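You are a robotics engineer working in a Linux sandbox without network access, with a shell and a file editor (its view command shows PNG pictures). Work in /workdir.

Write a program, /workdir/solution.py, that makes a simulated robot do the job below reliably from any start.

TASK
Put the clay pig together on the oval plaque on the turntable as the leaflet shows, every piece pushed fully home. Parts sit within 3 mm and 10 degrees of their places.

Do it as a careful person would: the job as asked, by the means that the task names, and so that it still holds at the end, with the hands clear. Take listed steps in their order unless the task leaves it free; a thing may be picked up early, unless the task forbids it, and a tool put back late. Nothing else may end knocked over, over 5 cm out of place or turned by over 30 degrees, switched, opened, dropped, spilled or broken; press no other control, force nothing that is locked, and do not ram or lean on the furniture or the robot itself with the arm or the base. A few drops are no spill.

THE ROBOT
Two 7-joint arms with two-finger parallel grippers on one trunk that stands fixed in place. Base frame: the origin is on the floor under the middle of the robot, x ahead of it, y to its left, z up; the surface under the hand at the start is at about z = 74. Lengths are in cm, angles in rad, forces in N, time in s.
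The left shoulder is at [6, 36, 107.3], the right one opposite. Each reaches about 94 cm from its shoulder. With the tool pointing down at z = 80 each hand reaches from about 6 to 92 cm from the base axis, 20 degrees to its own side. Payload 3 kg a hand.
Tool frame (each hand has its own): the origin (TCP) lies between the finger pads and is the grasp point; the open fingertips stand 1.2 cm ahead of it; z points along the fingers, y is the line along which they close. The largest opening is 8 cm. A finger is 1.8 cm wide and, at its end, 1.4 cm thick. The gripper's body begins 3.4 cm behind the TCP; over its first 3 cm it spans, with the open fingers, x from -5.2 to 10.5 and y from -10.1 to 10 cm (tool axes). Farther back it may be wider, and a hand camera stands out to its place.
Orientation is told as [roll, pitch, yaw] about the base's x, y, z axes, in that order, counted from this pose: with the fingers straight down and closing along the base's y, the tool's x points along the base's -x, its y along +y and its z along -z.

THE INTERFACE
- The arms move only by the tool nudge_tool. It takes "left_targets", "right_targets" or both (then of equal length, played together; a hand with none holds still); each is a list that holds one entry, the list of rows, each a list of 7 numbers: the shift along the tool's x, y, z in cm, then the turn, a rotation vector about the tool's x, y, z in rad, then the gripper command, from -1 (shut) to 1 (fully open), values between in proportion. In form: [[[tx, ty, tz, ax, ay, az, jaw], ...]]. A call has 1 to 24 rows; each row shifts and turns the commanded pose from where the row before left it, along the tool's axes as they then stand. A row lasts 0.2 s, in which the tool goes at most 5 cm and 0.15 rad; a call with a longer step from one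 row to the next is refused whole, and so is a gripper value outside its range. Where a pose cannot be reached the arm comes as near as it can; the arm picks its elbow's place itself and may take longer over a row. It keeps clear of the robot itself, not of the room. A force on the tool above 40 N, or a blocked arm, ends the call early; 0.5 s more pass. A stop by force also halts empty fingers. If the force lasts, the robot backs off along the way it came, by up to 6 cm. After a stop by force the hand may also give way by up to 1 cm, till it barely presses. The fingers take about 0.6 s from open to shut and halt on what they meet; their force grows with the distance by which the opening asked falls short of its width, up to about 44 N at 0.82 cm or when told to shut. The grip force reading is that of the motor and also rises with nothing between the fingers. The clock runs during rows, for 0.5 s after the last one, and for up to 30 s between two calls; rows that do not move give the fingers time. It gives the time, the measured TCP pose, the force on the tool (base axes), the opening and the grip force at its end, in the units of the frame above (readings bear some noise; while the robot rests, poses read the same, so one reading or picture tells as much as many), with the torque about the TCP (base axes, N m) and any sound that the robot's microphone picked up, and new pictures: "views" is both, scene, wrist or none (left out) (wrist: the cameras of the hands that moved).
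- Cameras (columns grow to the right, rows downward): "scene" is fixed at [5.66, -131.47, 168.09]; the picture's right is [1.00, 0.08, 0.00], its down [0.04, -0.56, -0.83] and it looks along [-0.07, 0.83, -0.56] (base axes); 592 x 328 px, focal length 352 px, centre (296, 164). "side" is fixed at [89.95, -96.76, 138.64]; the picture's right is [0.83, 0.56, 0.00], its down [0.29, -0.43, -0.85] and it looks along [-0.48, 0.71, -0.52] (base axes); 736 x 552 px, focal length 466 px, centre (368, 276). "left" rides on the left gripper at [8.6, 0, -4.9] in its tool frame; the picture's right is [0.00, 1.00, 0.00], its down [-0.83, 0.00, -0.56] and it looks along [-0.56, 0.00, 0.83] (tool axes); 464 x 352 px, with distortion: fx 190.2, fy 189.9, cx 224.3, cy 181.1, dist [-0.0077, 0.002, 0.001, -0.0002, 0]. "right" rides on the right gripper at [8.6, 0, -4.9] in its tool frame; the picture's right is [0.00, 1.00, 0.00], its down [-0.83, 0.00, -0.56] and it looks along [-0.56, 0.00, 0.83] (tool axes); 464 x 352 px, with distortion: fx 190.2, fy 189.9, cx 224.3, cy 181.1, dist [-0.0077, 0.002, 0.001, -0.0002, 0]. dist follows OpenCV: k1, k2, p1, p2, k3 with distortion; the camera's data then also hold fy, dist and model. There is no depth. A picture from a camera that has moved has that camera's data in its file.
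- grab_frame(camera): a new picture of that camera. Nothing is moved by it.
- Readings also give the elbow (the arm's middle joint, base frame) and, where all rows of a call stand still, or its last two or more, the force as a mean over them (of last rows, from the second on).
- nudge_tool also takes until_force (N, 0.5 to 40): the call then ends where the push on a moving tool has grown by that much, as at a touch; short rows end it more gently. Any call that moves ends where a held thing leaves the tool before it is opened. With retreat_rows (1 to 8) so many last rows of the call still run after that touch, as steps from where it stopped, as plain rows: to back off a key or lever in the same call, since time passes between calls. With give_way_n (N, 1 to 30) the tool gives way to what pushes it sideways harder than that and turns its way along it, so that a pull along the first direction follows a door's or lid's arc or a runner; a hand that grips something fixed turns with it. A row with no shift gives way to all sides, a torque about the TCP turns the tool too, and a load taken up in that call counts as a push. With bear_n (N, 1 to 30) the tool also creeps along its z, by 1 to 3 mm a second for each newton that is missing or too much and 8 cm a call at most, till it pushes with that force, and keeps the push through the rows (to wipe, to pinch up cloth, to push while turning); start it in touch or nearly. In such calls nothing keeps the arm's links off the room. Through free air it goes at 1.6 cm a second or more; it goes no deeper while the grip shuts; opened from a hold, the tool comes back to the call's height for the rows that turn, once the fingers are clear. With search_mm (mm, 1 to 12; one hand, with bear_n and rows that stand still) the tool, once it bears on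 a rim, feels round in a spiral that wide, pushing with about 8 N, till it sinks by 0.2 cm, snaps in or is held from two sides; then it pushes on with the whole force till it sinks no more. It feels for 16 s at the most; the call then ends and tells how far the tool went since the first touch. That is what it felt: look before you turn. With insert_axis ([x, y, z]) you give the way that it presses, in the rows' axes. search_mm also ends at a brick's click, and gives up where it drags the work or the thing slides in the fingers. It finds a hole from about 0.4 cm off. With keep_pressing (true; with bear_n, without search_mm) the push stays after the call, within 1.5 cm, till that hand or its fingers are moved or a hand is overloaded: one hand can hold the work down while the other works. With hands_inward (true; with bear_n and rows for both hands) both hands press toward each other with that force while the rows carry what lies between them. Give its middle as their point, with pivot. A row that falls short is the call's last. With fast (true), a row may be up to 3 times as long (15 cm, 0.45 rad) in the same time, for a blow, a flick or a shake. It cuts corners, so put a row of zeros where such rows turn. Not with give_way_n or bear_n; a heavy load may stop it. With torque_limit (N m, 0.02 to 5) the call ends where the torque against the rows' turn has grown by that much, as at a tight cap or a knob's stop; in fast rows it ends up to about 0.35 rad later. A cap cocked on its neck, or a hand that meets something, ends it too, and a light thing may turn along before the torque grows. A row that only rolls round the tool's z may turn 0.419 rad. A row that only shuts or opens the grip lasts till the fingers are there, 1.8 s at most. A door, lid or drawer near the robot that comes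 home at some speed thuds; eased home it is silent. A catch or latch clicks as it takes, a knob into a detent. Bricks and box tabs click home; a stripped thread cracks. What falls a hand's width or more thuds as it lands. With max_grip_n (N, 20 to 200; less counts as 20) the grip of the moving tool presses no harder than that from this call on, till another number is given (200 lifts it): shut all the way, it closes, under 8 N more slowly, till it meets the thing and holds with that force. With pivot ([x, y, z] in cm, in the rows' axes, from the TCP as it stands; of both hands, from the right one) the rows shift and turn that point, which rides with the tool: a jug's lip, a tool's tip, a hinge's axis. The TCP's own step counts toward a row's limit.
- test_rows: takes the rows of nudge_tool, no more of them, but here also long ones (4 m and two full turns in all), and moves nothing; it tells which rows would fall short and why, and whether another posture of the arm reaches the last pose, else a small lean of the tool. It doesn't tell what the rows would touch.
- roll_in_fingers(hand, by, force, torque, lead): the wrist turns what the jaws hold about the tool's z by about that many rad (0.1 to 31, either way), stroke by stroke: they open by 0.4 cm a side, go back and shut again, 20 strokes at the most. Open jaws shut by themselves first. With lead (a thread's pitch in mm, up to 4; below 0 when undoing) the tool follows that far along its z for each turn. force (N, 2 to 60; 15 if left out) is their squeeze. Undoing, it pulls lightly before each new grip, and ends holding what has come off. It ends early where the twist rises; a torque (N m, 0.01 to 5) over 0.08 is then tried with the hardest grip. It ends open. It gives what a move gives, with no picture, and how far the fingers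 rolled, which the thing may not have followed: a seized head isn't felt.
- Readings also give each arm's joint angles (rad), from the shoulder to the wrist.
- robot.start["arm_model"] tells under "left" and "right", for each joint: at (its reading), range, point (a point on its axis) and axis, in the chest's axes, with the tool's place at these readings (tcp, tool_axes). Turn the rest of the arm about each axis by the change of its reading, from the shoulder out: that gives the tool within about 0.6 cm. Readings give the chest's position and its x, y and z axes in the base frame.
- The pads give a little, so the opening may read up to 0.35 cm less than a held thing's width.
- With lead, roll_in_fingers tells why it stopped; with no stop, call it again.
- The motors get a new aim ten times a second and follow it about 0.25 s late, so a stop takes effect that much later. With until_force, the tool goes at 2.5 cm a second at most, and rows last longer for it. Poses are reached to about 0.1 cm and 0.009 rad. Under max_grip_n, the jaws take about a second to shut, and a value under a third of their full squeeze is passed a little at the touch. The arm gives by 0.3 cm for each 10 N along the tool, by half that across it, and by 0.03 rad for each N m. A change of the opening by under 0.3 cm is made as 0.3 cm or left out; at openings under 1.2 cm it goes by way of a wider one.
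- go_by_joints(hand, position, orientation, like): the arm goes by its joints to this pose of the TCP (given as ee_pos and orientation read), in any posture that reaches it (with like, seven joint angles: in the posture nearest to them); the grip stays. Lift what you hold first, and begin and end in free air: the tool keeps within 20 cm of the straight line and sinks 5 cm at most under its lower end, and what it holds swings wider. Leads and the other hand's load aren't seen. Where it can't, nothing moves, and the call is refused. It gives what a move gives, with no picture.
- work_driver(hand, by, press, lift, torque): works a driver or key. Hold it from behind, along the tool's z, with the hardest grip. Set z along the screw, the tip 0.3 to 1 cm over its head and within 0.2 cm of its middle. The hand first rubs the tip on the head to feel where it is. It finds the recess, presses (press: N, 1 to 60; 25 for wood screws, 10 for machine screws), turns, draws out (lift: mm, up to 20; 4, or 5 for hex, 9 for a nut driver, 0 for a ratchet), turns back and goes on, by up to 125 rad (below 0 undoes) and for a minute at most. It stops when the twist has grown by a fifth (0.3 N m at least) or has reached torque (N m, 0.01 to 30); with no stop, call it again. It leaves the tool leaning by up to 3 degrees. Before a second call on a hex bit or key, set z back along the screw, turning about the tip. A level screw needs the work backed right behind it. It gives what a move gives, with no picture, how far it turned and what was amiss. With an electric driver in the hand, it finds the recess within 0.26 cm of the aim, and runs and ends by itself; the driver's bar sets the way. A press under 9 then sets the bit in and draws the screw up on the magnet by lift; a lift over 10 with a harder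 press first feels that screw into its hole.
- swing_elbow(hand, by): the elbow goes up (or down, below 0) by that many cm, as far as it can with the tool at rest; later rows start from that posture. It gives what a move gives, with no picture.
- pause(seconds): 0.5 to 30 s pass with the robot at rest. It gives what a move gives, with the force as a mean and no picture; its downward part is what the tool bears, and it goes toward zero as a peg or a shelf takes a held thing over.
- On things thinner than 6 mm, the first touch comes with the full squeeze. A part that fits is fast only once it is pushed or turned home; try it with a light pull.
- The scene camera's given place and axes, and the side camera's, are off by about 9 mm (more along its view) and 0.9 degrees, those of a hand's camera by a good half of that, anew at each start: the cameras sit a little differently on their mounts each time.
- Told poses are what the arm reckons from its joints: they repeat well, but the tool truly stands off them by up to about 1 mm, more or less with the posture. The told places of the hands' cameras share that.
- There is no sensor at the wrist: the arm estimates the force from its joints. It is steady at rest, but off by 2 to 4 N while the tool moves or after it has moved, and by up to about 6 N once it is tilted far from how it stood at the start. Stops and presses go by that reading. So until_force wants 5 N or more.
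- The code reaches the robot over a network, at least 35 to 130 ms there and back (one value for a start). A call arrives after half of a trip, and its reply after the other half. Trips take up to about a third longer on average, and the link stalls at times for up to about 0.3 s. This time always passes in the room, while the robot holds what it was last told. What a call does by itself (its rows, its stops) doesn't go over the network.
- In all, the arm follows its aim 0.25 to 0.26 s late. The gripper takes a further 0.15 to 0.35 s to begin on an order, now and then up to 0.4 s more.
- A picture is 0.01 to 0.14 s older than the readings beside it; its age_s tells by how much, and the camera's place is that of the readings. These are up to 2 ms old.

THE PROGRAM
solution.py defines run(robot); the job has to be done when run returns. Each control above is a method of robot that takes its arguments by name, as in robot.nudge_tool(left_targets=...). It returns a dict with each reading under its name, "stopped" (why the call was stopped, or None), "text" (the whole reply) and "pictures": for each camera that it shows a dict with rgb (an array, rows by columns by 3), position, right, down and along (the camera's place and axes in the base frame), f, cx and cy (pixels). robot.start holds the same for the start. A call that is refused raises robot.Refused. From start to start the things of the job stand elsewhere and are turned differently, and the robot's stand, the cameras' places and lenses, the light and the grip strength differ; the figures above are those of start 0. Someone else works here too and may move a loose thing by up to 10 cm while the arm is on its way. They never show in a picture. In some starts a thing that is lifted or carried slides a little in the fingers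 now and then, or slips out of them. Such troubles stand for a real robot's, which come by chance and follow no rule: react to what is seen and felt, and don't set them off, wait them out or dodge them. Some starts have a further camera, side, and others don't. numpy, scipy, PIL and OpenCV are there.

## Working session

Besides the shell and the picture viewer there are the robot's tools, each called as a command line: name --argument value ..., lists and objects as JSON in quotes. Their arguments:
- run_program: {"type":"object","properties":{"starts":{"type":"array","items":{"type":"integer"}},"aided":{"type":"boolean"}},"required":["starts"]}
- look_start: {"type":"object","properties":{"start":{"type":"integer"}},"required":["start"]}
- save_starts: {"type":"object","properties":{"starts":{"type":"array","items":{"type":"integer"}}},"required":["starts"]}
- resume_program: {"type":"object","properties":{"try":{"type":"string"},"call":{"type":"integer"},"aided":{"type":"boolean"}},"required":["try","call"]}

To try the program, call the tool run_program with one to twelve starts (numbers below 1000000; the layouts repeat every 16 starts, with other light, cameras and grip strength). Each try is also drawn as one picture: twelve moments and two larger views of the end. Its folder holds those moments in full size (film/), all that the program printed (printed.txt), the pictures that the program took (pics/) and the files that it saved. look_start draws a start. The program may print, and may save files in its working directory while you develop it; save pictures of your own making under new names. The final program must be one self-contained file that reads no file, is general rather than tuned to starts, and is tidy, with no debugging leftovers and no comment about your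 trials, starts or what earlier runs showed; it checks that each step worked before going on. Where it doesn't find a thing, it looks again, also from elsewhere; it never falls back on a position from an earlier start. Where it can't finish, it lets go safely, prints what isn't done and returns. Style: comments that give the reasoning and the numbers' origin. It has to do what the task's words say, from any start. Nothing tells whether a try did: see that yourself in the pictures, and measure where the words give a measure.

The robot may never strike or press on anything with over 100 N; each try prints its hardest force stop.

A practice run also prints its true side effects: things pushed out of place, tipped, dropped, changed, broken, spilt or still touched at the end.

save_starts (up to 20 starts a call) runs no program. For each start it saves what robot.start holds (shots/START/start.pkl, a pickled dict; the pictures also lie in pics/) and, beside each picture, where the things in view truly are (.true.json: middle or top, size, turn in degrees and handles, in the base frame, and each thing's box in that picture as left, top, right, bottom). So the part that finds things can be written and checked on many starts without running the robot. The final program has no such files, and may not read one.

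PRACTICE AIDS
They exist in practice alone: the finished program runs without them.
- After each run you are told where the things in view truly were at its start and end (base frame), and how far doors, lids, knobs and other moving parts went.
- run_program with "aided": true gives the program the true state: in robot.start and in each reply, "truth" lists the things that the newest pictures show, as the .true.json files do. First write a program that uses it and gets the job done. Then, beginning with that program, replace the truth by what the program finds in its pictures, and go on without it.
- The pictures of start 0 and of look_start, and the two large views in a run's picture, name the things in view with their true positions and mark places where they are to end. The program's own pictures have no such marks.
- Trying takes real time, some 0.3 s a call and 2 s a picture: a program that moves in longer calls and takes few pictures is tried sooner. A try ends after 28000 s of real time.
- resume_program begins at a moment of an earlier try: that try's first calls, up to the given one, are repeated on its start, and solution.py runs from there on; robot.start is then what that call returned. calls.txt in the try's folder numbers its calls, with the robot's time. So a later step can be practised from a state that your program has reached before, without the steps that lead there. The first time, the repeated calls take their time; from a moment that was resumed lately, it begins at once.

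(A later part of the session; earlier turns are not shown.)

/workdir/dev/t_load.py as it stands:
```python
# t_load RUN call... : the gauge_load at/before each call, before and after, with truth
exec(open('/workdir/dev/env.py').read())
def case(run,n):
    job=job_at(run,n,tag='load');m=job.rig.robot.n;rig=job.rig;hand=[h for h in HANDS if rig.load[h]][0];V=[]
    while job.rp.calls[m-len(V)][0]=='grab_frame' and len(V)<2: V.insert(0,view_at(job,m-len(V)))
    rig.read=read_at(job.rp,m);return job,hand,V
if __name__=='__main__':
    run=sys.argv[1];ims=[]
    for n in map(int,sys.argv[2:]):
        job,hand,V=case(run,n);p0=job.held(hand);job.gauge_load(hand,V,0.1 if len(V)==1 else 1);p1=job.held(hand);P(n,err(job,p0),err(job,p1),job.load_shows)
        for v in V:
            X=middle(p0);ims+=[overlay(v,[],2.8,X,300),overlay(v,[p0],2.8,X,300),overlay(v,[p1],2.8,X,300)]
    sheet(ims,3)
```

run_program --starts '[80,91,94,95,88,89,82,83,85,86,87,93]' --aided true

```text
start 80: the program ran to its end; ended at 1293 s after 823 calls; force stops 0; side effects: none; picture: runs/028_start80/film.png
truly, at the start (base frame, cm): clay arm middle [47.9, -26.5, 76.0], turned -102.0 degrees; clay arm middle [75.4, -32.4, 75.7], turned 146.0 degrees; clay pig body middle [72.1, 23.0, 77.6], turned -90.0 degrees; clay collar middle [73.7, 15.0, 75.4], turned 116.0 degrees; clay snout middle [51.2, -22.8, 76.2], turned 179.0 degrees; pointed clay hat middle [52.6, -29.5, 76.9], turned -30.0 degrees; clay ear middle [76.0, -39.6, 75.5], turned 124.0 degrees; clay ear middle [75.7, -36.0, 75.5], turned 17.0 degrees; clay pig head middle [72.1, 34.0, 77.2], turned -90.0 degrees; clay trotter middle [56.5, 40.8, 75.9], turned 61.0 degrees; clay trotter middle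 [79.7, 8.4, 75.9], turned -107.0 degrees; clay apple middle [79.7, 37.9, 76.1], turned 115.0 degrees; oval clay plaque middle [65.1, 0.0, 85.9], turned -90.0 degrees; dowel block middle [64.1, -28.0, 75.8], turned -90.0 degrees; figure turntable plate middle [65.1, 0.0, 80.3], turned to 0.0 degrees (shut 0.0, open 360.0); figure turntable middle [65.1, 0.0, 77.1], turned -90.0 degrees
truly, at the end (base frame, cm): clay arm middle [64.4, -2.2, 86.1], turned 135.0 degrees; clay arm middle [64.0, 2.5, 86.1], turned -133.0 degrees; curly clay tail middle [69.4, 0.7, 84.4], turned 107.0 degrees; clay pig body middle [66.4, 0.4, 85.0], turned -84.0 degrees; clay collar middle [66.4, 0.5, 88.3], turned 133.0 degrees; clay snout middle [63.8, 0.3, 91.0], turned 90.0 degrees; pointed clay hat middle [66.4, 0.4, 94.4], turned -89.0 degrees; clay ear middle [66.3, 3.1, 93.0], turned 93.0 degrees; clay ear middle [66.6, -2.3, 93.0], turned 92.0 degrees; clay pig head middle [66.5, 0.4, 91.2], turned -87.0 degrees; clay trotter middle [61.9, -2.6, 83.3], turned -85.0 degrees; clay trotter middle [61.4, 2.5, 83.3], turned -85.0 degrees; clay apple middle [65.8, -5.3, 83.5], turned -6.0 degrees; dowel block middle [64.1, -28.0, 75.8], turned -90.0 degrees
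truly, parts that move: figure turntable plate turns from 0 (shut) to 360 (open) degrees: 0 at the start, -6.9 to 5.1 on the way, 3.5 at the end

start 91: the program ran to its end; ended at 1083 s after 709 calls; force stops 0; side effects: none; picture: runs/028_start91/film.png
truly, at the start (base frame, cm): clay arm middle [44.5, -37.7, 75.7], turned -79.0 degrees; clay arm middle [59.0, -42.6, 75.7], turned 124.0 degrees; curly clay tail middle [63.5, -22.7, 75.6], turned 3.0 degrees; clay pig body middle [62.1, 23.0, 77.6], turned -90.0 degrees; clay collar middle [70.3, 27.7, 75.4], turned -63.0 degrees; clay snout middle [68.1, -13.2, 76.2], turned -16.0 degrees; pointed clay hat middle [42.0, -16.9, 76.9], turned -157.0 degrees; clay ear middle [71.2, -8.0, 75.5], turned -77.0 degrees; clay ear middle [64.0, -17.3, 75.5], turned 152.0 degrees; clay pig head middle [62.1, 34.0, 77.2], turned -90.0 degrees; clay trotter middle [48.5, 17.8, 75.9], turned 94.0 degrees; clay trotter middle [68.3, 40.3, 75.9], turned 147.0 degrees; clay apple middle [41.8, 18.8, 76.1], turned -101.0 degrees; dowel block middle [54.1, -28.0, 75.8], turned -90.0 degrees; oval clay plaque middle [55.1, 0.0, 85.9], turned -90.0 degrees; figure turntable plate middle [55.1, 0.0, 80.3], turned to 0.0 degrees (shut 0.0, open 360.0)
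truly, at the end (base frame, cm): clay arm middle [55.0, -2.1, 86.1], turned -30.0 degrees; clay arm middle [54.8, -3.3, 83.1], turned -144.0 degrees; curly clay tail middle [63.5, -22.7, 75.6], turned 3.0 degrees; clay pig body middle [56.7, 0.7, 85.0], turned -79.0 degrees; clay collar middle [70.3, 27.7, 75.4], turned -63.0 degrees; clay snout middle [68.1, -13.2, 76.2], turned -16.0 degrees; pointed clay hat middle [42.0, -16.9, 76.9], turned -157.0 degrees; clay ear middle [71.2, -8.0, 75.5], turned -77.0 degrees; clay ear middle [64.0, -17.3, 75.5], turned 152.0 degrees; clay pig head middle [62.1, 34.0, 77.2], turned -90.0 degrees; clay trotter middle [51.7, 2.9, 83.3], turned -84.0 degrees; clay trotter middle [52.1, -2.4, 83.3], turned -84.0 degrees; clay apple middle [56.1, -5.1, 83.5], turned 173.0 degrees; dowel block middle [54.1, -28.0, 75.8], turned -90.0 degrees
truly, parts that move: figure turntable plate turns from 0 (shut) to 360 (open) degrees: 0 at the start, -6.1 to 20 on the way, 7.3 at the end

start 94: the program ran to its end; ended at 942 s after 679 calls; force stops 0; side effects: none; picture: runs/028_start94/film.png
truly, at the start (base frame, cm): clay arm middle [52.1, -28.1, 75.7], turned -114.0 degrees; clay arm middle [74.4, -29.4, 75.7], turned 154.0 degrees; curly clay tail middle [79.6, -32.9, 75.6], turned -29.0 degrees; clay pig body middle [72.1, 23.0, 77.6], turned -90.0 degrees; clay collar middle [49.8, 22.3, 75.4], turned -115.0 degrees; clay snout middle [50.1, -35.0, 76.2], turned -1.0 degrees; pointed clay hat middle [52.2, -19.0, 75.8], turned -103.0 degrees; clay ear middle [80.7, -6.2, 75.5], turned -79.0 degrees; clay ear middle [52.9, -23.8, 75.5], turned 71.0 degrees; clay pig head middle [72.1, 34.0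, 77.2], turned -90.0 degrees; clay trotter middle [64.6, 27.7, 75.9], turned 49.0 degrees; clay trotter middle [58.9, 24.5, 75.9], turned 144.0 degrees; clay apple middle [62.8, 37.2, 76.1], turned 14.0 degrees; oval clay plaque middle [65.1, 0.0, 85.9], turned -90.0 degrees; figure turntable plate middle [65.1, 0.0, 80.3], turned to 0.0 degrees (shut 0.0, open 360.0); figure turntable middle [65.1, 0.0, 77.1], turned -90.0 degrees
truly, at the end (base frame, cm): clay arm middle [64.3, -2.1, 86.1], turned -36.0 degrees; clay arm middle [63.9, 2.6, 86.1], turned -135.0 degrees; curly clay tail middle [69.3, 0.7, 84.4], turned 106.0 degrees; clay pig body middle [66.2, 0.4, 85.0], turned -86.0 degrees; clay collar middle [66.3, 0.4, 88.3], turned -125.0 degrees; clay snout middle [63.7, 0.2, 91.0], turned -84.0 degrees; pointed clay hat middle [66.3, 0.4, 94.4], turned 15.0 degrees; clay ear middle [66.0, 3.1, 93.0], turned 96.0 degrees; clay ear middle [66.6, -2.2, 93.0], turned 96.0 degrees; clay pig head middle [66.3, 0.4, 91.2], turned -84.0 degrees; clay trotter middle [61.3, 2.5, 83.3], turned -85.0 degrees; clay trotter middle [61.8, -2.6, 83.3], turned -85.0 degrees; clay apple middle [65.6, -5.3, 83.5], turned -145.0 degrees; dowel block middle [64.1, -28.0, 75.8], turned -90.0 degrees
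truly, parts that move: figure turntable plate turns from 0 (shut) to 360 (open) degrees: 0 at the start, -1 to 12.8 on the way, 6.2 at the end

start 95: the program ran to its end; ended at 1286 s after 900 calls; force stops 1, the hardest at 40 N; side effects: none; picture: runs/028_start95/film.png
truly, at the start (base frame, cm): clay arm middle [46.4, -29.5, 75.7], turned 75.0 degrees; clay arm middle [60.3, -33.7, 75.7], turned 41.0 degrees; curly clay tail middle [55.2, -34.7, 75.6], turned 23.0 degrees; clay pig body middle [67.1, 28.0, 77.6], turned -90.0 degrees; clay collar middle [42.9, 12.5, 75.2], turned 178.0 degrees; clay snout middle [47.1, -17.1, 76.2], turned 133.0 degrees; pointed clay hat middle [70.7, -20.7, 75.8], turned 11.0 degrees; clay ear middle [72.5, -17.1, 75.5], turned -5.0 degrees; clay ear middle [70.3, -36.6, 75.5], turned 45.0 degrees; clay pig head middle [67.1, 39.0, 77.2], turned -90.0 degrees; clay trotter middle [67.6, 20.4, 75.9], turned 101.0 degrees; clay trotter middle [49.1, 39.7, 75.9], turned -147.0 degrees; clay apple middle [51.0, 18.5, 76.1], turned -75.0 degrees; dowel block middle [59.1, -23.0, 75.8], turned -90.0 degrees; oval clay plaque middle [60.1, 5.0, 85.9], turned -90.0 degrees; figure turntable plate middle [60.1, 5.0, 80.3], turned to 0.0 degrees (shut 0.0, open 360.0)
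truly, at the end (base frame, cm): clay arm middle [59.3, 2.7, 86.1], turned -41.0 degrees; clay arm middle [59.2, 7.4, 86.1], turned -139.0 degrees; curly clay tail middle [64.5, 5.1, 84.4], turned 102.0 degrees; clay pig body middle [61.4, 5.1, 85.0], turned -90.0 degrees; clay collar middle [61.4, 5.1, 88.3], turned 6.0 degrees; clay snout middle [58.9, 5.0, 91.0], turned 92.0 degrees; pointed clay hat middle [61.5, 5.1, 94.4], turned -69.0 degrees; clay ear middle [61.4, 7.8, 93.0], turned 95.0 degrees; clay ear middle [61.6, 2.4, 93.0], turned 92.0 degrees; clay pig head middle [61.6, 5.1, 91.2], turned -88.0 degrees; clay trotter middle [56.6, 7.5, 83.3], turned -88.0 degrees; clay trotter middle [56.7, 2.3, 83.3], turned -88.0 degrees; clay apple middle [60.5, -0.7, 83.5], turned 13.0 degrees; dowel block middle [59.1, -23.0, 75.8], turned -90.0 degrees; oval clay plaque middle [60.3, 5.0, 85.9], turned -88.0 degrees
truly, parts that move: figure turntable plate turns from 0 (shut) to 360 (open) degrees: 0 at the start, -1.8 to 2 on the way, 2 at the end

start 88: the program ran to its end; ended at 1310 s after 919 calls; force stops 0; side effects: none; picture: runs/028_start88/film.png
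truly, at the start (base frame, cm): clay arm middle [74.5, -40.8, 75.7], turned 177.0 degrees; clay arm middle [68.7, -35.9, 75.7], turned 159.0 degrees; curly clay tail middle [45.4, -30.4, 75.6], turned -40.0 degrees; clay pig body middle [67.1, 13.0, 77.6], turned -90.0 degrees; clay collar middle [66.8, 33.5, 75.4], turned -36.0 degrees; clay snout middle [59.5, -26.8, 76.2], turned -173.0 degrees; pointed clay hat middle [70.3, -27.3, 76.9], turned -137.0 degrees; clay ear middle [52.5, -49.3, 75.5], turned -78.0 degrees; clay ear middle [57.1, -50.5, 75.5], turned 107.0 degrees; clay pig head middle [67.1, 24.0, 77.2], turned -90.0 degrees; clay trotter middle [49.3, 29.5, 75.9], turned 108.0 degrees; clay trotter middle [45.5, 0.1, 75.9], turned 37.0 degrees; clay apple middle [47.7, 10.2, 76.1], turned -70.0 degrees; oval clay plaque middle [60.1, -10.0, 85.9], turned -90.0 degrees; figure turntable plate middle [60.1, -10.0, 80.3], turned to -0.0 degrees (shut 0.0, open 360.0); figure turntable middle [60.1, -10.0, 77.1], turned -90.0 degrees
truly, at the end (base frame, cm): clay arm middle [59.2, -12.3, 86.1], turned -38.0 degrees; clay arm middle [59.0, -7.6, 86.1], turned -113.0 degrees; curly clay tail middle [64.4, -9.7, 84.4], turned 93.0 degrees; clay pig body middle [61.3, -9.9, 85.0], turned -87.0 degrees; clay collar middle [61.3, -9.8, 88.3], turned -31.0 degrees; clay snout middle [58.8, -9.9, 91.0], turned -89.0 degrees; pointed clay hat middle [61.4, -9.9, 94.4], turned -141.0 degrees; clay ear middle [61.4, -12.6, 93.0], turned 89.0 degrees; clay ear middle [61.3, -7.2, 93.0], turned 91.0 degrees; clay pig head middle [61.4, -9.9, 91.2], turned -89.0 degrees; clay trotter middle [56.7, -12.6, 83.3], turned -89.0 degrees; clay trotter middle [56.5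, -7.4, 83.3], turned -89.0 degrees; clay apple middle [60.4, -15.6, 83.5], turned -103.0 degrees; dowel block middle [59.2, -38.0, 75.8], turned -90.0 degrees; oval clay plaque middle [60.2, -9.9, 85.9], turned -88.0 degrees; figure turntable plate middle [60.2, -10.0, 80.3], turned to 1.3 degrees (shut 0.0, open 360.0)
truly, parts that move: figure turntable plate turns from 0 (shut) to 360 (open) degrees: -0 at the start, -1.3 to 3 on the way, 1.3 at the end

start 89: the program ran to its end; ended at 1038 s after 759 calls; force stops 0; side effects: none; picture: runs/028_start89/film.png
truly, at the start (base frame, cm): clay arm middle [46.2, -42.0, 75.7], turned -178.0 degrees; clay arm middle [74.8, -33.6, 75.7], turned 156.0 degrees; curly clay tail middle [42.7, -40.1, 75.7], turned -139.0 degrees; clay pig body middle [67.1, 13.0, 77.6], turned -90.0 degrees; clay collar middle [43.9, 21.4, 75.4], turned 159.0 degrees; clay snout middle [51.3, -50.8, 76.2], turned -92.0 degrees; pointed clay hat middle [69.4, -39.2, 76.9], turned 59.0 degrees; clay ear middle [59.0, -48.3, 75.5], turned 148.0 degrees; clay ear middle [53.3, -26.6, 75.5], turned -112.0 degrees; clay pig head middle [67.1, 24.0, 77.2], turned -90.0 degrees; clay trotter middle [75.2, 25.7, 75.9], turned -107.0 degrees; clay trotter middle [42.7, 8.9, 75.6], turned 96.0 degrees; clay apple middle [72.2, 2.4, 76.1], turned -14.0 degrees; oval clay plaque middle [60.1, -10.0, 85.9], turned -90.0 degrees; figure turntable plate middle [60.1, -10.0, 80.3], turned to 0.0 degrees (shut 0.0, open 360.0); dowel block middle [59.1, -38.0, 75.8], turned -90.0 degrees
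truly, at the end (base frame, cm): clay arm middle [59.5, -12.5, 86.1], turned -45.0 degrees; clay arm middle [59.1, -7.8, 86.1], turned -108.0 degrees; curly clay tail middle [64.5, -9.7, 84.4], turned 84.0 degrees; clay pig body middle [61.4, -10.0, 85.0], turned -85.0 degrees; clay collar middle [61.5, -10.0, 88.3], turned 167.0 degrees; clay snout middle [58.9, -10.1, 91.0], turned -85.0 degrees; pointed clay hat middle [61.5, -9.9, 94.4], turned 142.0 degrees; clay ear middle [61.7, -12.6, 93.0], turned 90.0 degrees; clay ear middle [61.3, -7.2, 93.0], turned 94.0 degrees; clay pig head middle [61.6, -9.9, 91.2], turned -85.0 degrees; clay trotter middle [56.9, -12.9, 83.3], turned -85.0 degrees; clay trotter middle [56.5, -7.7, 83.3], turned -84.0 degrees; clay apple middle [60.8, -15.7, 83.5], turned -128.0 degrees; dowel block middle [59.1, -38.0, 75.8], turned -90.0 degrees; oval clay plaque middle [60.3, -10.0, 85.9], turned -85.0 degrees; figure turntable plate middle [60.1, -10.0, 80.3], turned to 5.0 degrees (shut 0.0, open 360.0)
truly, parts that move: figure turntable plate turns from 0 (shut) to 360 (open) degrees: 0 at the start, -0.9 to 5.3 on the way, 5 at the end

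start 82: the program ran to its end; ended at 945 s after 678 calls; force stops 0; side effects: none; picture: runs/028_start82/film.png
truly, at the start (base frame, cm): clay arm middle [72.7, -40.6, 75.7], turned -25.0 degrees; clay arm middle [48.0, -47.8, 75.7], turned -158.0 degrees; curly clay tail middle [44.8, -44.5, 75.6], turned -175.0 degrees; clay pig body middle [67.1, 13.0, 77.6], turned -90.0 degrees; clay collar middle [56.3, 27.9, 75.4], turned -29.0 degrees; clay snout middle [52.9, -53.3, 76.2], turned -116.0 degrees; pointed clay hat middle [70.2, -44.8, 76.9], turned 39.0 degrees; clay ear middle [49.1, -33.6, 75.5], turned 16.0 degrees; clay ear middle [47.7, -43.5, 75.5], turned -86.0 degrees; clay pig head middle [67.1, 24.0, 77.2], turned -90.0 degrees; clay trotter middle [80.4, 16.8, 75.0], turned -1.0 degrees; clay trotter middle [74.5, 6.1, 75.9], turned -65.0 degrees; clay apple middle [51.2, 7.3, 76.1], turned 84.0 degrees; oval clay plaque middle [60.1, -10.0, 85.9], turned -90.0 degrees; figure turntable plate middle [60.1, -10.0, 80.3], turned to 0.0 degrees (shut 0.0, open 360.0); dowel block middle [59.1, -38.0, 75.8], turned -90.0 degrees
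truly, at the end (base frame, cm): clay arm middle [59.3, -12.4, 86.2], turned -45.0 degrees; clay arm middle [59.2, -7.7, 86.1], turned -138.0 degrees; curly clay tail middle [64.5, -9.9, 84.4], turned 92.0 degrees; clay pig body middle [61.4, -10.0, 85.0], turned -88.0 degrees; clay collar middle [61.4, -10.0, 88.3], turned -25.0 degrees; clay snout middle [58.9, -10.0, 91.0], turned -89.0 degrees; pointed clay hat middle [61.5, -10.0, 94.4], turned -16.0 degrees; clay ear middle [61.5, -7.3, 93.0], turned 91.0 degrees; clay ear middle [61.6, -12.7, 93.0], turned 87.0 degrees; clay pig head middle [61.6, -10.0, 91.2], turned -89.0 degrees; clay trotter middle [56.6, -7.6, 83.3], turned -88.0 degrees; clay trotter middle [56.7, -12.8, 83.3], turned -87.0 degrees; clay apple middle [60.5, -15.7, 83.5], turned -77.0 degrees; dowel block middle [59.1, -38.0, 75.8], turned -90.0 degrees; oval clay plaque middle [60.3, -10.0, 85.9], turned -88.0 degrees; figure turntable plate middle [60.1, -10.0, 80.3], turned to 2.1 degrees (shut 0.0, open 360.0)
truly, parts that move: figure turntable plate turns from 0 (shut) to 360 (open) degrees: 0 at the start, -0.4 to 4.1 on the way, 2.1 at the end

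start 83: the program ran to its end; ended at 887 s after 658 calls; force stops 0; side effects: none; picture: runs/028_start83/film.png
truly, at the start (base frame, cm): clay arm middle [60.9, -50.3, 75.7], turned 77.0 degrees; clay arm middle [62.5, -27.0, 75.7], turned -61.0 degrees; curly clay tail middle [68.1, -49.9, 75.6], turned 161.0 degrees; clay pig body middle [67.1, 13.0, 77.6], turned -90.0 degrees; clay collar middle [52.5, 28.9, 75.4], turned -89.0 degrees; clay snout middle [56.2, -52.4, 76.2], turned 110.0 degrees; pointed clay hat middle [47.7, -25.9, 76.9], turned 38.0 degrees; clay ear middle [73.3, -27.4, 75.5], turned 13.0 degrees; clay ear middle [47.0, -33.3, 75.5], turned -83.0 degrees; clay pig head middle [67.1, 24.0, 77.2], turned -90.0 degrees; clay trotter middle [76.5, 20.6, 75.9], turned -24.0 degrees; clay trotter middle [82.1, 5.0, 75.2], turned 115.0 degrees; clay apple middle [50.8, 7.3, 76.1], turned 6.0 degrees; oval clay plaque middle [60.1, -10.0, 85.9], turned -90.0 degrees; figure turntable plate middle [60.1, -10.0, 80.3], turned to 0.0 degrees (shut 0.0, open 360.0); dowel block middle [59.1, -38.0, 75.8], turned -90.0 degrees
truly, at the end (base frame, cm): clay arm middle [59.6, -12.2, 86.1], turned -48.0 degrees; clay arm middle [59.3, -7.5, 86.1], turned -114.0 degrees; curly clay tail middle [64.7, -9.6, 84.4], turned 93.0 degrees; clay pig body middle [61.6, -9.7, 85.0], turned -87.0 degrees; clay collar middle [61.7, -9.7, 88.3], turned -99.0 degrees; clay snout middle [59.1, -9.9, 91.0], turned 92.0 degrees; pointed clay hat middle [61.7, -9.8, 94.4], turned 40.0 degrees; clay ear middle [61.6, -7.1, 93.0], turned 92.0 degrees; clay ear middle [61.8, -12.5, 93.0], turned 92.0 degrees; clay pig head middle [61.8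, -9.8, 91.2], turned -88.0 degrees; clay trotter middle [57.1, -12.6, 83.3], turned -89.0 degrees; clay trotter middle [56.8, -7.4, 83.3], turned -87.0 degrees; clay apple middle [60.8, -15.6, 83.5], turned 97.0 degrees; dowel block middle [59.1, -38.0, 75.8], turned -90.0 degrees; oval clay plaque middle [60.5, -9.8, 85.9], turned -87.0 degrees; figure turntable plate middle [60.1, -10.0, 80.3], turned to 3.4 degrees (shut 0.0, open 360.0)
truly, parts that move: figure turntable plate turns from 0 (shut) to 360 (open) degrees: 0 at the start, -1 to 4.4 on the way, 3.4 at the end

start 85: the program ran to its end; ended at 956 s after 687 calls; force stops 0; side effects: none; picture: runs/028_start85/film.png
truly, at the start (base frame, cm): clay arm middle [54.7, -53.1, 75.7], turned -68.0 degrees; clay arm middle [68.2, -53.4, 75.7], turned 14.0 degrees; curly clay tail middle [76.5, -43.6, 75.6], turned 20.0 degrees; clay pig body middle [72.1, 13.0, 77.6], turned -90.0 degrees; clay collar middle [57.0, 24.9, 75.4], turned 60.0 degrees; clay snout middle [49.6, -25.9, 76.2], turned 108.0 degrees; pointed clay hat middle [60.3, -50.1, 76.9], turned 2.0 degrees; clay ear middle [54.3, -33.1, 75.5], turned -6.0 degrees; clay ear middle [74.9, -31.4, 75.5], turned 117.0 degrees; clay pig head middle [72.1, 24.0, 77.2], turned -90.0 degrees; clay trotter middle [75.9, 3.5, 75.9], turned -151.0 degrees; clay trotter middle [50.9, 4.0, 75.9], turned 105.0 degrees; clay apple middle [64.9, 14.7, 76.1], turned 0.0 degrees; oval clay plaque middle [65.1, -10.0, 85.9], turned -90.0 degrees; figure turntable plate middle [65.1, -10.0, 80.3], turned to -0.0 degrees (shut 0.0, open 360.0); dowel block middle [64.1, -38.0, 75.8], turned -90.0 degrees
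truly, at the end (base frame, cm): clay arm middle [64.2, -7.6, 86.1], turned -140.0 degrees; clay arm middle [64.1, -12.4, 86.1], turned -52.0 degrees; curly clay tail middle [69.4, -10.1, 84.4], turned 100.0 degrees; clay pig body middle [66.3, -10.0, 85.0], turned -91.0 degrees; clay collar middle [66.4, -10.0, 88.3], turned 58.0 degrees; clay snout middle [63.8, -10.0, 91.0], turned 89.0 degrees; pointed clay hat middle [66.4, -10.0, 94.4], turned 3.0 degrees; clay ear middle [66.4, -12.7, 93.0], turned 87.0 degrees; clay ear middle [66.5, -7.3, 93.0], turned 89.0 degrees; clay pig head middle [66.5, -10.0, 91.2], turned -91.0 degrees; clay trotter middle [61.6, -12.6, 83.3], turned -91.0 degrees; clay trotter middle [61.6, -7.4, 83.3], turned -90.0 degrees; clay apple middle [65.1, -15.7, 83.5], turned -17.0 degrees; dowel block middle [64.1, -38.0, 75.8], turned -90.0 degrees; oval clay plaque middle [65.2, -10.0, 85.9], turned -91.0 degrees
truly, parts that move: figure turntable plate turns from 0 (shut) to 360 (open) degrees: -0 at the start, -1.4 to 1.9 on the way, -0.7 at the end

start 86: the program ran to its end; ended at 945 s after 661 calls; force stops 0; side effects: none; picture: runs/028_start86/film.png
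truly, at the start (base frame, cm): clay arm middle [77.7, -24.5, 75.7], turned -74.0 degrees; clay arm middle [71.0, -48.5, 75.7], turned -155.0 degrees; curly clay tail middle [48.9, -22.3, 75.6], turned 23.0 degrees; clay pig body middle [72.1, 18.0, 77.6], turned -90.0 degrees; clay collar middle [49.4, 18.0, 75.4], turned 58.0 degrees; clay snout middle [68.7, -22.6, 76.2], turned -30.0 degrees; pointed clay hat middle [77.9, -37.3, 76.9], turned -14.0 degrees; clay ear middle [64.9, -48.6, 75.5], turned 15.0 degrees; clay ear middle [53.4, -37.1, 75.5], turned 58.0 degrees; clay pig head middle [72.1, 29.0, 77.2], turned -90.0 degrees; clay trotter middle [62.1, 20.2, 75.9], turned -37.0 degrees; clay trotter middle [50.0, 26.2, 75.9], turned -55.0 degrees; clay apple middle [49.7, 32.2, 76.1], turned -108.0 degrees; oval clay plaque middle [65.1, -5.0, 85.9], turned -90.0 degrees; figure turntable plate middle [65.1, -5.0, 80.3], turned to -0.0 degrees (shut 0.0, open 360.0); figure turntable middle [65.1, -5.0, 77.1], turned -90.0 degrees
truly, at the end (base frame, cm): clay arm middle [64.1, -2.8, 86.1], turned -122.0 degrees; clay arm middle [64.8, -7.5, 86.1], turned -33.0 degrees; curly clay tail middle [69.7, -4.4, 84.4], turned 101.0 degrees; clay pig body middle [66.6, -4.9, 85.0], turned -82.0 degrees; clay collar middle [66.7, -4.9, 88.3], turned 61.0 degrees; clay snout middle [64.0, -5.2, 91.0], turned 97.0 degrees; pointed clay hat middle [66.7, -4.9, 94.4], turned -165.0 degrees; clay ear middle [67.0, -7.5, 93.0], turned 97.0 degrees; clay ear middle [66.3, -2.2, 93.0], turned 97.0 degrees; clay pig head middle [66.7, -4.9, 91.2], turned -83.0 degrees; clay trotter middle [61.6, -2.9, 83.3], turned -83.0 degrees; clay trotter middle [62.3, -8.0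, 83.3], turned -83.0 degrees; clay apple middle [66.2, -10.7, 83.5], turned 130.0 degrees; dowel block middle [64.4, -33.0, 75.8], turned -90.0 degrees
truly, parts that move: figure turntable plate turns from 0 (shut) to 360 (open) degrees: -0 at the start, -0.6 to 9.1 on the way, 7.5 at the end

start 87: the program ran to its end; ended at 1108 s after 660 calls; force stops 0; side effects: none; picture: runs/028_start87/film.png
truly, at the start (base frame, cm): clay arm middle [49.3, -15.7, 75.7], turned 2.0 degrees; clay arm middle [49.5, -34.8, 75.7], turned -104.0 degrees; curly clay tail middle [49.2, -24.1, 75.6], turned -34.0 degrees; clay pig body middle [67.1, 28.0, 77.6], turned -90.0 degrees; clay collar middle [75.0, 27.1, 75.4], turned -24.0 degrees; clay snout middle [63.9, -10.0, 76.2], turned 56.0 degrees; pointed clay hat middle [58.8, -13.4, 76.9], turned 176.0 degrees; clay ear middle [70.7, -20.1, 75.5], turned -45.0 degrees; clay ear middle [69.0, -16.1, 75.5], turned -179.0 degrees; clay pig head middle [67.1, 39.0, 77.2], turned -90.0 degrees; clay trotter middle [45.9, 19.4, 75.9], turned 84.0 degrees; clay trotter middle [54.4, 45.4, 75.9], turned -126.0 degrees; clay apple middle [73.4, 16.4, 76.1], turned 9.0 degrees; dowel block middle [59.1, -23.0, 75.8], turned -90.0 degrees; oval clay plaque middle [60.1, 5.0, 85.9], turned -90.0 degrees; figure turntable plate middle [60.1, 5.0, 80.3], turned to -0.0 degrees (shut 0.0, open 360.0)
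truly, at the end (base frame, cm): clay arm middle [59.1, 7.5, 86.2], turned -133.0 degrees; clay arm middle [59.1, 2.8, 86.1], turned -40.0 degrees; curly clay tail middle [50.1, -25.0, 75.6], turned -7.0 degrees; clay pig body middle [61.3, 5.2, 85.0], turned -89.0 degrees; clay collar middle [61.3, 5.2, 88.3], turned -26.0 degrees; clay snout middle [63.9, -10.0, 76.2], turned 56.0 degrees; pointed clay hat middle [58.8, -13.4, 76.9], turned 176.0 degrees; clay ear middle [70.7, -20.1, 75.5], turned -45.0 degrees; clay ear middle [80.7, -14.8, 74.6], turned -29.0 degrees; clay pig head middle [67.2, 39.0, 77.2], turned -90.0 degrees; clay trotter middle [56.5, 7.8, 83.3], turned -93.0 degrees; clay trotter middle [56.5, 2.6, 83.3], turned -90.0 degrees; clay apple middle [60.1, -0.5, 83.5], turned -102.0 degrees; dowel block middle [59.5, -23.7, 75.8], turned -85.0 degrees; oval clay plaque middle [60.1, 5.2, 85.9], turned -90.0 degrees; figure turntable plate middle [60.1, 5.3, 80.3], turned to 0.8 degrees (shut 0.0, open 360.0)
truly, parts that move: figure turntable plate turns from 0 (shut) to 360 (open) degrees: -0 at the start, -1.5 to 2.4 on the way, 0.8 at the end

start 93: the program ran to its end; ended at 1069 s after 756 calls; force stops 0; side effects: none; picture: runs/028_start93/film.png
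truly, at the start (base frame, cm): clay arm middle [66.7, -47.4, 75.7], turned -23.0 degrees; clay arm middle [44.6, -50.2, 75.7], turned -83.0 degrees; curly clay tail middle [38.8, -35.5, 75.6], turned 141.0 degrees; clay pig body middle [62.1, 13.0, 77.6], turned -90.0 degrees; clay collar middle [43.3, 9.4, 75.4], turned 12.0 degrees; clay snout middle [48.3, -50.6, 76.5], turned -129.0 degrees; pointed clay hat middle [41.9, -39.0, 75.8], turned -56.0 degrees; clay ear middle [39.7, -31.9, 75.5], turned -147.0 degrees; clay ear middle [50.5, -51.3, 75.5], turned 104.0 degrees; clay pig head middle [62.1, 24.0, 77.2], turned -90.0 degrees; clay trotter middle [45.8, 17.1, 75.9], turned 40.0 degrees; clay trotter middle [44.5, 24.0, 75.9], turned 83.0 degrees; clay apple middle [69.4, 3.7, 76.1], turned 67.0 degrees; oval clay plaque middle [55.1, -10.0, 85.9], turned -90.0 degrees; figure turntable plate middle [55.1, -10.0, 80.3], turned to -0.0 degrees (shut 0.0, open 360.0); dowel block middle [54.1, -38.0, 75.8], turned -90.0 degrees
truly, at the end (base frame, cm): clay arm middle [54.6, -12.4, 86.1], turned -42.0 degrees; clay arm middle [53.9, -7.7, 86.1], turned -108.0 degrees; curly clay tail middle [59.5, -9.3, 84.4], turned 98.0 degrees; clay pig body middle [56.4, -9.7, 85.0], turned -82.0 degrees; clay collar middle [56.5, -9.7, 88.3], turned 23.0 degrees; clay snout middle [53.9, -10.0, 91.0], turned 96.0 degrees; pointed clay hat middle [56.5, -9.7, 94.4], turned 166.0 degrees; clay ear middle [56.2, -7.1, 93.0], turned 97.0 degrees; clay ear middle [56.8, -12.4, 93.0], turned 97.0 degrees; clay pig head middle [56.5, -9.7, 91.2], turned -83.0 degrees; clay trotter middle [52.1, -13.0, 83.3], turned -82.0 degrees; clay trotter middle [51.3, -7.8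, 83.3], turned -83.0 degrees; clay apple middle [56.1, -15.5, 83.5], turned -43.0 degrees; dowel block middle [54.1, -38.0, 75.8], turned -90.0 degrees; oval clay plaque middle [55.3, -9.9, 85.9], turned -82.0 degrees; figure turntable plate middle [55.1, -10.0, 80.3], turned to 8.4 degrees (shut 0.0, open 360.0)
truly, parts that move: figure turntable plate turns from 0 (shut) to 360 (open) degrees: -0 at the start, -2.4 to 14.9 on the way, 8.4 at the end
```

```bash
cd /workdir && export OPENBLAS_NUM_THREADS=1 && python3 dev/judge.py '028*' 2>&1 | cut -c1-250; ./lg 028_start91 | sed -E 's/( mo:-)+/ mo-/g' | cut -c1-3500; ./lg 028_start87 | sed -E 's/( mo:-)+/ mo-/g' | cut -c1-3000 | tail -4
```

```text
028_start80 body 0.3/0.3 t0 y1.0 | appl 1.7/0.8 t0 | trot 0.9/0.3 t0 y0.0 | trot 1.1/0.3 t0 y0.0 | arm 2.4/1.1 t8 | arm 1.8/0.3 t8 | coll 1.0/0.2 t0 | tail 1.0/-0.8 t6 | head 1.1/0.1 t0 y-2.0 | snou 2.3/1.4 t10 y-3.0 | ear 2.8/0.1 t8 y-1.0 | ear 2.9/
028_start82 body 1.1/0.3 t0 y0.0 | appl 0.9/0.8 t0 | trot 1.0/0.3 t0 y1.0 | trot 1.0/0.3 t0 y0.0 | arm 1.1/0.7 t6 | arm 1.9/0.2 t8 | coll 1.1/0.2 t0 | tail 1.0/0.0 t6 | head 1.1/0.1 t0 y-1.0 | snou 2.3/1.4 t9 y0.0 | ear 2.8/0.1 t7 y-4.0 | ear 2.8/0.1
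028_start83 body 1.1/0.3 t0 y0.0 | appl 1.0/0.8 t0 | trot 0.8/0.3 t0 y-2.0 | trot 0.7/0.3 t0 y0.0 | arm 2.0/0.4 t8 | arm 1.7/0.2 t6 | coll 0.4/0.2 t0 | tail 1.2/0.0 t6 | head 1.2/0.1 t0 y-1.0 | snou 2.3/1.4 t9 y0.0 | ear 2.9/0.1 t8 y0.0 | ear 3.0/0.1
028_start85 body 1.1/0.3 t0 y0.0 | appl 0.9/0.8 t0 | trot 0.8/0.3 t0 y0.0 | trot 0.9/0.3 t0 y1.0 | arm 2.4/0.9 t8 | arm 1.9/0.3 t8 | coll 0.3/0.2 t0 | tail 1.1/0.0 t6 | head 1.0/0.1 t0 y0.0 | snou 2.3/1.4 t9 y0.0 | ear 2.8/0.1 t8 y-2.0 | ear 2.8/0.1 
028_start86 body 1.1/0.3 t0 y0.0 | appl 1.3/0.8 t0 | trot 1.0/0.3 t0 y-1.0 | trot 0.6/0.3 t0 y-1.0 | arm 1.7/0.0 t8 | arm 2.4/1.0 t8 | coll 0.7/0.2 t0 | tail 1.4/0.4 t6 | head 0.7/0.1 t0 y-1.0 | snou 2.4/1.5 t10 y0.0 | ear 2.3/-0.5 t8 y0.0 | ear 3.0/
028_start87 body 0.3/0.3 t0 y1.0 | appl 0.9/0.8 t0 | trot 0.4/0.3 t0 y0.0 | trot 0.4/0.3 t0 y-3.0 | arm 2.2/0.9 t8 | arm 1.1/0.7 t6 | coll 0.2/0.2 t0 | tail 346.0/-171.8 t26 | head 370.5/-139.9 t0 y0.0 | snou 490.2/4.3 t-70 y-34.0 | ear 532.4/356.9 t
028_start88 body 1.1/0.3 t0 y1.0 | appl 0.9/0.8 t0 | trot 0.6/0.3 t0 y-1.0 | trot 0.3/0.3 t0 y-1.0 | arm 1.9/0.3 t8 | arm 2.3/0.8 t6 | coll 1.2/0.2 t0 | tail 1.1/0.1 t6 | head 0.4/0.1 t0 y-1.0 | snou 1.6/0.4 t9 y0.0 | ear 2.8/0.1 t7 y-2.0 | ear 2.8/0
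028_start89 body 1.4/0.3 t0 y0.0 | appl 0.8/0.8 t0 | trot 0.5/0.3 t0 y0.0 | trot 0.5/0.3 t0 y1.0 | arm 1.6/-0.2 t8 | arm 2.0/0.2 t8 | coll 1.1/0.2 t0 | tail 1.1/0.1 t6 | head 1.1/0.1 t0 y0.0 | snou 2.3/1.4 t9 y0.0 | ear 3.1/0.1 t7 y-5.0 | ear 2.9/0.2
028_start91 body 0.3/0.3 t0 y6.0 | appl 1.3/0.8 t0 | trot 0.8/0.3 t0 y1.0 | trot 0.5/0.3 t0 y1.0 | arm 2.4/1.1 t8 | arm 46.8/-30.4 t8 | coll 328.6/-128.8 t0 | tail 258.6/-46.6 t26 | head 365.2/-139.9 t0 y-5.0 | snou 479.7/-83.1 t-70 y74.0 | ear 406.9
028_start93 body 1.0/0.3 t0 y0.0 | appl 1.2/0.8 t0 | trot 0.4/0.3 t0 y0.0 | trot 0.6/0.3 t0 y-1.0 | arm 2.3/0.8 t8 | arm 1.9/0.4 t6 | coll 0.4/0.2 t0 | tail 1.2/0.2 t6 | head 0.4/0.1 t0 y-1.0 | snou 1.6/0.6 t9 y-1.0 | ear 2.9/0.2 t8 y0.0 | ear 2.3/-0
028_start94 body 1.0/0.3 t0 y-2.0 | appl 1.7/0.8 t0 | trot 0.9/0.3 t0 y-1.0 | trot 0.8/0.3 t0 y-1.0 | arm 1.9/-0.2 t8 | arm 1.8/0.2 t8 | coll 0.3/0.2 t0 | tail 1.4/0.1 t6 | head 0.3/0.1 t0 y0.0 | snou 1.7/0.5 t9 y0.0 | ear 2.3/-0.5 t8 y0.0 | ear 2.9/
028_start95 body 1.2/0.3 t0 y-2.0 | appl 0.9/0.8 t0 | trot 0.9/0.3 t0 y0.0 | trot 0.3/0.3 t0 y0.0 | arm 2.1/0.3 t6 | arm 1.8/0.2 t8 | coll 1.2/0.2 t0 | tail 1.0/0.0 t6 | head 1.2/0.1 t0 y0.0 | snou 2.3/1.4 t9 y0.0 | ear 2.9/0.1 t8 y0.0 | ear 3.0/0.1 

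body@0: parts @39 insp mo:l3.0 @52 se:c0.5 x65**** v486/6 ok [0 0 0] 0d
apple@74: insp mo:l3.2 @86 se:c0.6 x105**** v615/1 ok [0 1 1] 0d
trotter@108: insp insp mo:l5.0 mo- @133 se:c0.7 way_1.2s_None way_1.4s_None x68**** v134/1 ok [0 0 0] 0d
trotter@158: PROV @164 mo- make mo:l5.7 sh:l5.5 lay @177 insp mo:l5.7 @191 se:c0.9 x103**** v104/0 ok [0 1 0] 0d
arm@213: PROV @217 insp insp mo:r9.6 mo:r7.4 @234 se:c0.5 x60* way_1.7s_None******* v0/0 v10/22 v23/34 <Step 5: the arm is not on its seat> @279 sear parts['arm'] @289 mo:r9.6 @296 se:c0.5 x62********** v109/1 ok [0 -1 1] 6d
arm@337: PLATE parts @352 SPIN find @366 insp mo- make mo:r10.2 sh:r13.6 <Step 6: the grip on the arm failed> @386 sear parts['arm'] @397 PLATE parts['arm'] @408 parts['arm'] @446 PLATE parts['arm'] @459 parts['arm'] @501 PLATE parts @512 insp mo- make sh:- sh:- sl:- <Step 6: the arm cannot be got at> @524 sear parts['arm'] @535 PLATE parts['arm', 'collar', 'tail', 'head', 'snout', 'ear', 'ear', 'hat'] @548 parts['arm'] @586 PLATE parts['arm'] @601 parts['arm'] @649 PLATE parts['arm'] @663 parts['arm'] @707
FINAL body | apple | trotter | trotter | arm [1 -2 1] 8d <END 5 1083.2 197.559537995>
arm@267: mo- make mo:r10.3 sh:r11.4 lay @283 insp mo:r10.3 @295 se:c0.9 way_1.3s_None x93***** v9/1 v53/1 ok [0 0 0] 6d
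collar@328: insp mo:l5.6 @339 se:c0.3 x98**** v771/4 ok [1 1 0] 0d
tail@361: insp mo- make mo:l10.1 sh:r7.4 <Step 8: the grip on the tail failed> @374 sear parts @380 insp mo- make sh:- sh:- sh:- sh:- sh:- sh:- sh:- sh:- sh:- sh:- sh:- sh:- sh:- sh:- sh:- sh:- sh:- sh:- sh:- sh:- sh:- sh:- sh:- sh:- sl:- <Step 8: the tail cannot be got at> @387 sear parts @391 insp mo- make sh:- sh:- sh:- sh:- sh:- sh:- sh:- sh:- sh:- sh:- sh:- sh:- sh:- sh:- sh:- sh:- sh:- sh:- sh:- sh:- sh:- sh:- sh:- sh:- sl:- <Step 8: the tail cannot be got at> @397 sear parts @401 insp mo- make sh:- sh:- sh:- sh:- sh:- sh:- sh:- sh:- sh:- sh:- sh:- sh:- sh:- sh:- sh:- sh:- sh:- sh:- sh:- sh:- sh:- sh:- sh:- sh:- sl:- <Step 8: the tail cannot be got at> @407 sear parts['tail'] @411 PLATE parts @425 insp <Step 8: the tail is not where it was seen> @434 sear parts['tail'] @444 parts @482 insp mo- make sh:- sh:- sh:- sh:- sh:- sh:- sh:- sh:- sh:- sh:- sh:- sh:- sh:- sh:- sh:- sh:- sh:- sh:- sh:- sh:- sh:- sh:- sh:- sh:- sl:- <Step 8: the tail cannot be got at> @486 sear parts @492 insp mo- make sh:- sh:- sh:- sh:- sh:- sh:- sh:- sh:- sh:- sh:- sh:- sh:- sh:- sh:- sh:- sh:- sh:- sh:- sh:- sh:- sh:- sh:- sh:- sh:- sl:- <Step 8: the tail cannot be got at> @498 sear parts @504 insp mo- make sh:- sh:- sh:- sh:- sh:- sh:- sh:- sh:- sh:- sh:- sh:- sh:- sh:- sh:- sh:- sh:- sh:- sh:- sh:- sh:- sh:- sh:- sh:- sh:- sl:- <Step 8: the tail cannot be got at> @510 sear parts @514 insp mo- make sh:- sh:- sh:- sh:- sh:- sh:- sh:- sh:- sh:- sh:- sh:- sh:- sh:- sh:- sh:- sh:- sh:- sh:- sh:- sh:- sh:- sh:- sh:- sh:- sl:- <Step 8: the tail cannot be got at> @520 sear parts @524 insp mo- make sh:- sh:- sh:- sh:- sh:- sh:- sh:- sh:- sh:- sh:- sh:- sh:- sh:- sh:- sh:- sh:- sh:- sh:- sh:- sh:- sh:- sh:- sh:- sh:- sl:- <Step 8: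 the tail cannot be got at> @528 sear parts @532 insp mo- make sh:- sh:- sh:- sh:- sh:- sh:- sh:- sh:- sh:- sh:- sh:- sh:- sh:- sh:- sh:- sh:- sh:- sh:- sh:- sh:- sh:- sh:- sh:- sh:- sl:- <Step 8: the tail cannot be got at> @538 sear parts['tail', 'head', 'snout', 'ear'] @542 PLATE parts['tail', 'head', 'snout', 'ear'] @554 parts @594 insp mo- make sh:- sh:- sh:r7.4 sh:r9.2 sh:r8.2 sh:r7.4 sh:r7.4 sl:0] push find @614 mo- make mo:r9.5 sh:r8.2 lay @628 push find @641 insp mo:r9.5 <Step 8: the grip on the tail failed>
FINAL body [0 0 0] 0d | apple [0 0 1] 0d | trotter [0 0 0] 0d | trotter [0 0 0] 0d | arm [1 -2 1] 8d | arm [-1 -1 1] 6d | collar [0 0 0] 0d <END 7 1108.0 281.902675161>
```

```bash
cd /workdir && ./lg 028_start91 228 280 -v | cut -c1-200 | grep -v "^refit\|^load" | head -70
```

```text
#228 323.2 r nudge 1r [0 0 0] j3.3 -> [62.24, -35.7, 83.12] F[-1.86, 1.45, 0.54] M[0.12, -0.05, -0.03] g3.26/0.1
#229 324.9 r go_by -> [59.48, -42.22, 81.99] F[-1.4, 2.3, -0.8] M[-0.06, 0.14, 0.07] g3.26/0.0
confirm arm [59.56 -42.2 75.76] [0.83 0.56 0] [err arm [0.2 0.4 0.5] 1d]
#231 327.7 r nudge 6r [-2.46 0 4.92] j3.3 {'until_force': 8} -> [59.81, -42.04, 76.55] F[-0.6, 1.7, 1.6] M[0.01, 0.13, 0.1] g3.26/0.1
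#232 328.8 r nudge 1r [0 0 0] j0.0 -> [59.82, -42.03, 76.51] F[-1.39, 0.67, 0.4] M[0.16, 0.01, -0.03] g1.53/22.5
#233 330.1 r nudge 4r [2.46 0 -4.92] j0.0 -> [59.53, -42.28, 82.03] F[-0.9, 0.6, 0.4] M[0.03, -0.05, -0.14] g1.5/22.2
== step 4 arm call 234 t 330
plan_seat 0.0s el84/az-72/cam49 c0.5
#235 333.1 r go_by -> [59.71, -22.38, 91.38] F[-1.3, 2.0, 0.1] M[-0.06, -0.06, -0.1] g1.5/22.2
#236 335.8 r go_by -> [51.42, -4.19, 100.64] F[-2.6, -0.6, -1.5] M[0.18, -0.19, 0.11] g1.5/21.8
#237 336.8 r go_by -> [51.55, -4.51, 88.72] F[-0.9, 1.3, 0.6] M[0.05, 0.08, 0.07] g1.5/22.4
#238 343.8 l go_by -> [45.52, 25.72, 94.0] F[-0.2, -0.4, 2.2] M[-0.06, 0.1, 0.07] g3.07/0.0
#239 346.8 l go_by -> [45.21, 11.88, 99.07] F[1.2, 0.4, 0.8] M[0.01, 0.17, -0.25] g3.07/0.1
OFF [-0.1 0.4 31.9] [0 -0 0] 0.8s n2 x60 [err body [-0.8 -0.6 -0.1] 0d x0] TRUE [4.9 -9.8 33.5] -34d
way 1.7s None
#243 356.0 l go_by -> [51.56, 36.02, 114.91] F[-1.2, 0.0, 0.6] M[-0.09, -0.05, 0.01] g3.07/0.1
#244 359.2 l go_by -> [68.09, 5.82, 98.94] F[0.5, -1.6, -0.4] M[-0.05, 0.28, -0.1] g3.07/0.0
OFF [-0.1 0.4 31.7] [0 -1 -0] 0.9s n2 x38 [err body [-0.7 -0.8 -0.1] 0d x0] TRUE [4.9 -9.8 33.5] -34d
OFF [-0.4 -0.1 32.4] [-0 -2 0] 0.9s n2 x38 [err body [0.2 -0.5 -0.1] 0d x0] TRUE [4.9 -9.8 33.5] -34d
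#250 364.9 r nudge 3r [1.49 0.12 0.61] j0.0 {'until_force': 8} -> [52.62, -3.66, 88.05] F[-1.2, 2.1, -0.3] M[-0.21, 0.02, 0.04] g1.5/22.0
OFF [0.9 0.2 16.2] [-0 -0 0] 0.5s n2 x31 [err body [-0.7 -0.7 -0.1] 0d x0] TRUE [6.6 -9.3 17.7] -34d
#253 366.2 r nudge 1r [-0.01 -0.06 0.02] j0.0 {'until_force': 8} -> [52.63, -3.55, 87.96] F[-2.4, 2.6, 0.7] M[-0.21, -0.16, 0.02] g1.5/22.3
OFF [-0 -0.1 14.9] [-0 -0 0] 0.5s n2 x30 [err body [-0.7 -0.9 -0.1] 0d x0] TRUE [6.2 -10.1 16.6] -34d
#256 367.7 r nudge 2r [0.67 0.03 0.28] j0.0 {'until_force': 8} -> [53.03, -3.16, 87.66] F[-1.4, -0.3, 0.4] M[0.07, -0.15, -0.05] g1.5/22.0
OFF [-0.2 -0.5 8.9] [-0 -1 0] 0.5s n2 x28 [err body [-0.3 -0.8 -0.1] 0d x0] TRUE [6.4 -10.3 10.2] -34d
#259 369.0 r nudge 1r [0.42 0.01 0.17] j0.0 {'until_force': 8} -> [53.3, -2.78, 87.53] F[-2.0, 0.7, -0.4] M[0.09, -0.27, -0.03] g1.5/22.1
OFF [-0.5 0.4 4] [-0 -1 0] 0.5s n2 x26 [err body [-0.7 -0.8 -0.1] 0d x0] TRUE [5.1 -10.9 5.5] -34d
#262 370.4 r nudge 1r [0.4 0.01 0.16] j0.0 {'until_force': 8} -> [53.58, -2.57, 87.3] F[-3.0, -0.9, 0.7] M[0.03, -0.2, 0.11] g1.5/21.6
OFF [-0.1 -0.4 0.3] [-0 -1 0] 0.5s n2 x25 [err body [-0.4 -0.5 -0.1] 0d x1] TRUE [5.9 -10.8 1.5] -36d
#265 371.7 r nudge 1r [0.09 -0 0.1] j0.0 {'until_force': 8} -> [53.66, -2.51, 87.2] F[-2.8, -1.2, 2.0] M[-0.04, -0.07, 0.09] g1.5/21.8
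#266 372.7 r nudge 1r [0 0 0] j3.1 -> [53.66, -2.48, 87.22] F[-1.67, 0.3, 1.41] M[0.01, -0.11, 0.1] g3.1/0.0
#267 373.8 r nudge 3r [-2.97 -0.08 -1.23] j3.1 -> [51.69, -4.58, 88.53] F[-0.9, 2.0, 0.7] M[-0.02, 0.05, 0.11] g3.1/0.0
#270 376.2 l go_by -> [58.1, 17.73, 112.14] F[-0.7, -0.3, 1.0] M[-0.06, 0.03, 0.01] g3.07/0.0
#271 378.6 l go_by -> [38.01, 32.99, 108.04] F[-1.0, 1.7, 1.8] M[-0.06, -0.08, 0.01] g3.07/0.1
votes arm [0 0] v2
#272 379.8 r go_by -> [51.39, -4.21, 100.61] F[-0.6, 0.7, -0.7] M[-0.1, 0.01, -0.07] g3.1/0.1
#273 382.0 r go_by -> [52.17, -5.43, 98.45] F[-1.5, 0.4, -0.5] M[0.02, 0.02, 0.0] g3.1/0.0
#274 384.3 r go_by -> [52.79, -6.7, 96.44] F[-1.8, 0.3, 1.4] M[0.17, 0.05, 0.12] g3.1/0.1
#275 386.6 r go_by -> [53.15, -7.97, 94.48] F[-2.2, 1.2, -0.7] M[-0.04, 0.09, 0.07] g3.1/0.1
#276 388.8 r go_by -> [53.46, -9.19, 92.57] F[-3.1, 1.1, 1.1] M[0.04, -0.19, -0.04] g3.1/0.0
votes arm [10 22] v3
#278 390.0 r go_by -> [50.84, -9.81, 95.54] F[-2.0, 3.3, -0.5] M[-0.06, -0.07, -0.05] g3.1/0.0
votes arm [23 34] v4
Step 5: the arm is not on its seat
== step 4 arm call 279 t 390
-- search [array([53.72, -2.68, 86.27]), 11]
#280 393.0 r go_by -> [45.18, -12.08, 88.25] F[-1.9, 1.7, 1.0] M[0.07, 0.09, -0.01] g3.1/0.1
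```

```bash
cd /workdir && export OPENBLAS_NUM_THREADS=1 && ./lg 028_start91 233 256 -v | cut -c1-200 | grep "^refit\|^load" | head -40; python3 dev/t_load.py 028_start91 234 241 246 249
```

```text
refit arm 0.13 63 v1 0.0s
refit arm 0.38 65 v1 0.1s
load [1.37 0 1.37] [-0.92 0 -0.38] [err arm [0.4 -0.2 8.2] 35d]
refit arm 0.10 20 v1 0.0s
refit arm 0.15 15 v1 0.2s
refit arm 0.18 78 v2 0.0s
refit arm 0.47 73 v2 0.2s
load [1.37 0.04 1.38] [-0.92 -0.02 -0.38] [err arm [1 2.7 6.8] 34d]
refit arm 0.09 35 v2 0.0s
refit arm 0.25 33 v2 0.2s
refit arm 0.16 96 v3 0.0s
refit arm 0.50 87 v3 0.3s
load [1.37 0.06 1.39] [-0.92 -0.03 -0.38] [err arm [1.2 2.7 6.6] 34d]
refit arm 0.12 37 v2 0.0s
refit arm 0.28 33 v2 0.2s
refit arm 0.17 96 v3 0.0s
refit arm 0.50 90 v3 0.2s
load [1.38 0.09 1.41] [-0.92 -0.04 -0.39] [err arm [1.3 2.7 6.5] 34d]
refit arm 0.23 25 v2 0.0s
refit arm 0.35 20 v2 0.2s
load [1.38 0.09 1.41] [-0.92 -0.04 -0.39] [err arm [0.8 2.9 6.7] 35d]
refit arm 0.21 23 v2 0.0s
refit arm 0.36 20 v2 0.2s
load [1.38 0.09 1.4] [-0.92 -0.04 -0.39] [err arm [0.9 3 6.8] 35d]
refit arm 0.11 9 v2 0.0s
refit arm 0.29 13 v2 0.2s
load [1.38 0.09 1.4] [-0.92 -0.04 -0.39] [err arm [0.9 2.9 6.8] 35d]
234 [err arm [ 0.4 -0.2  8.2] 35d] [err arm [ 0.4 -0.2  8.2] 35d] False
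241 [err arm [ 0.4 -0.2  8.2] 35d] [err arm [ 0.4 -0.2  8.2] 35d] False
246 [err arm [0.9 2.8 6.9] 34d] [err arm [1.1 2.7 6.8] 34d] False
249 [err arm [1.2 2.7 6.6] 34d] [err arm [1.3 2.7 6.4] 34d] False
```

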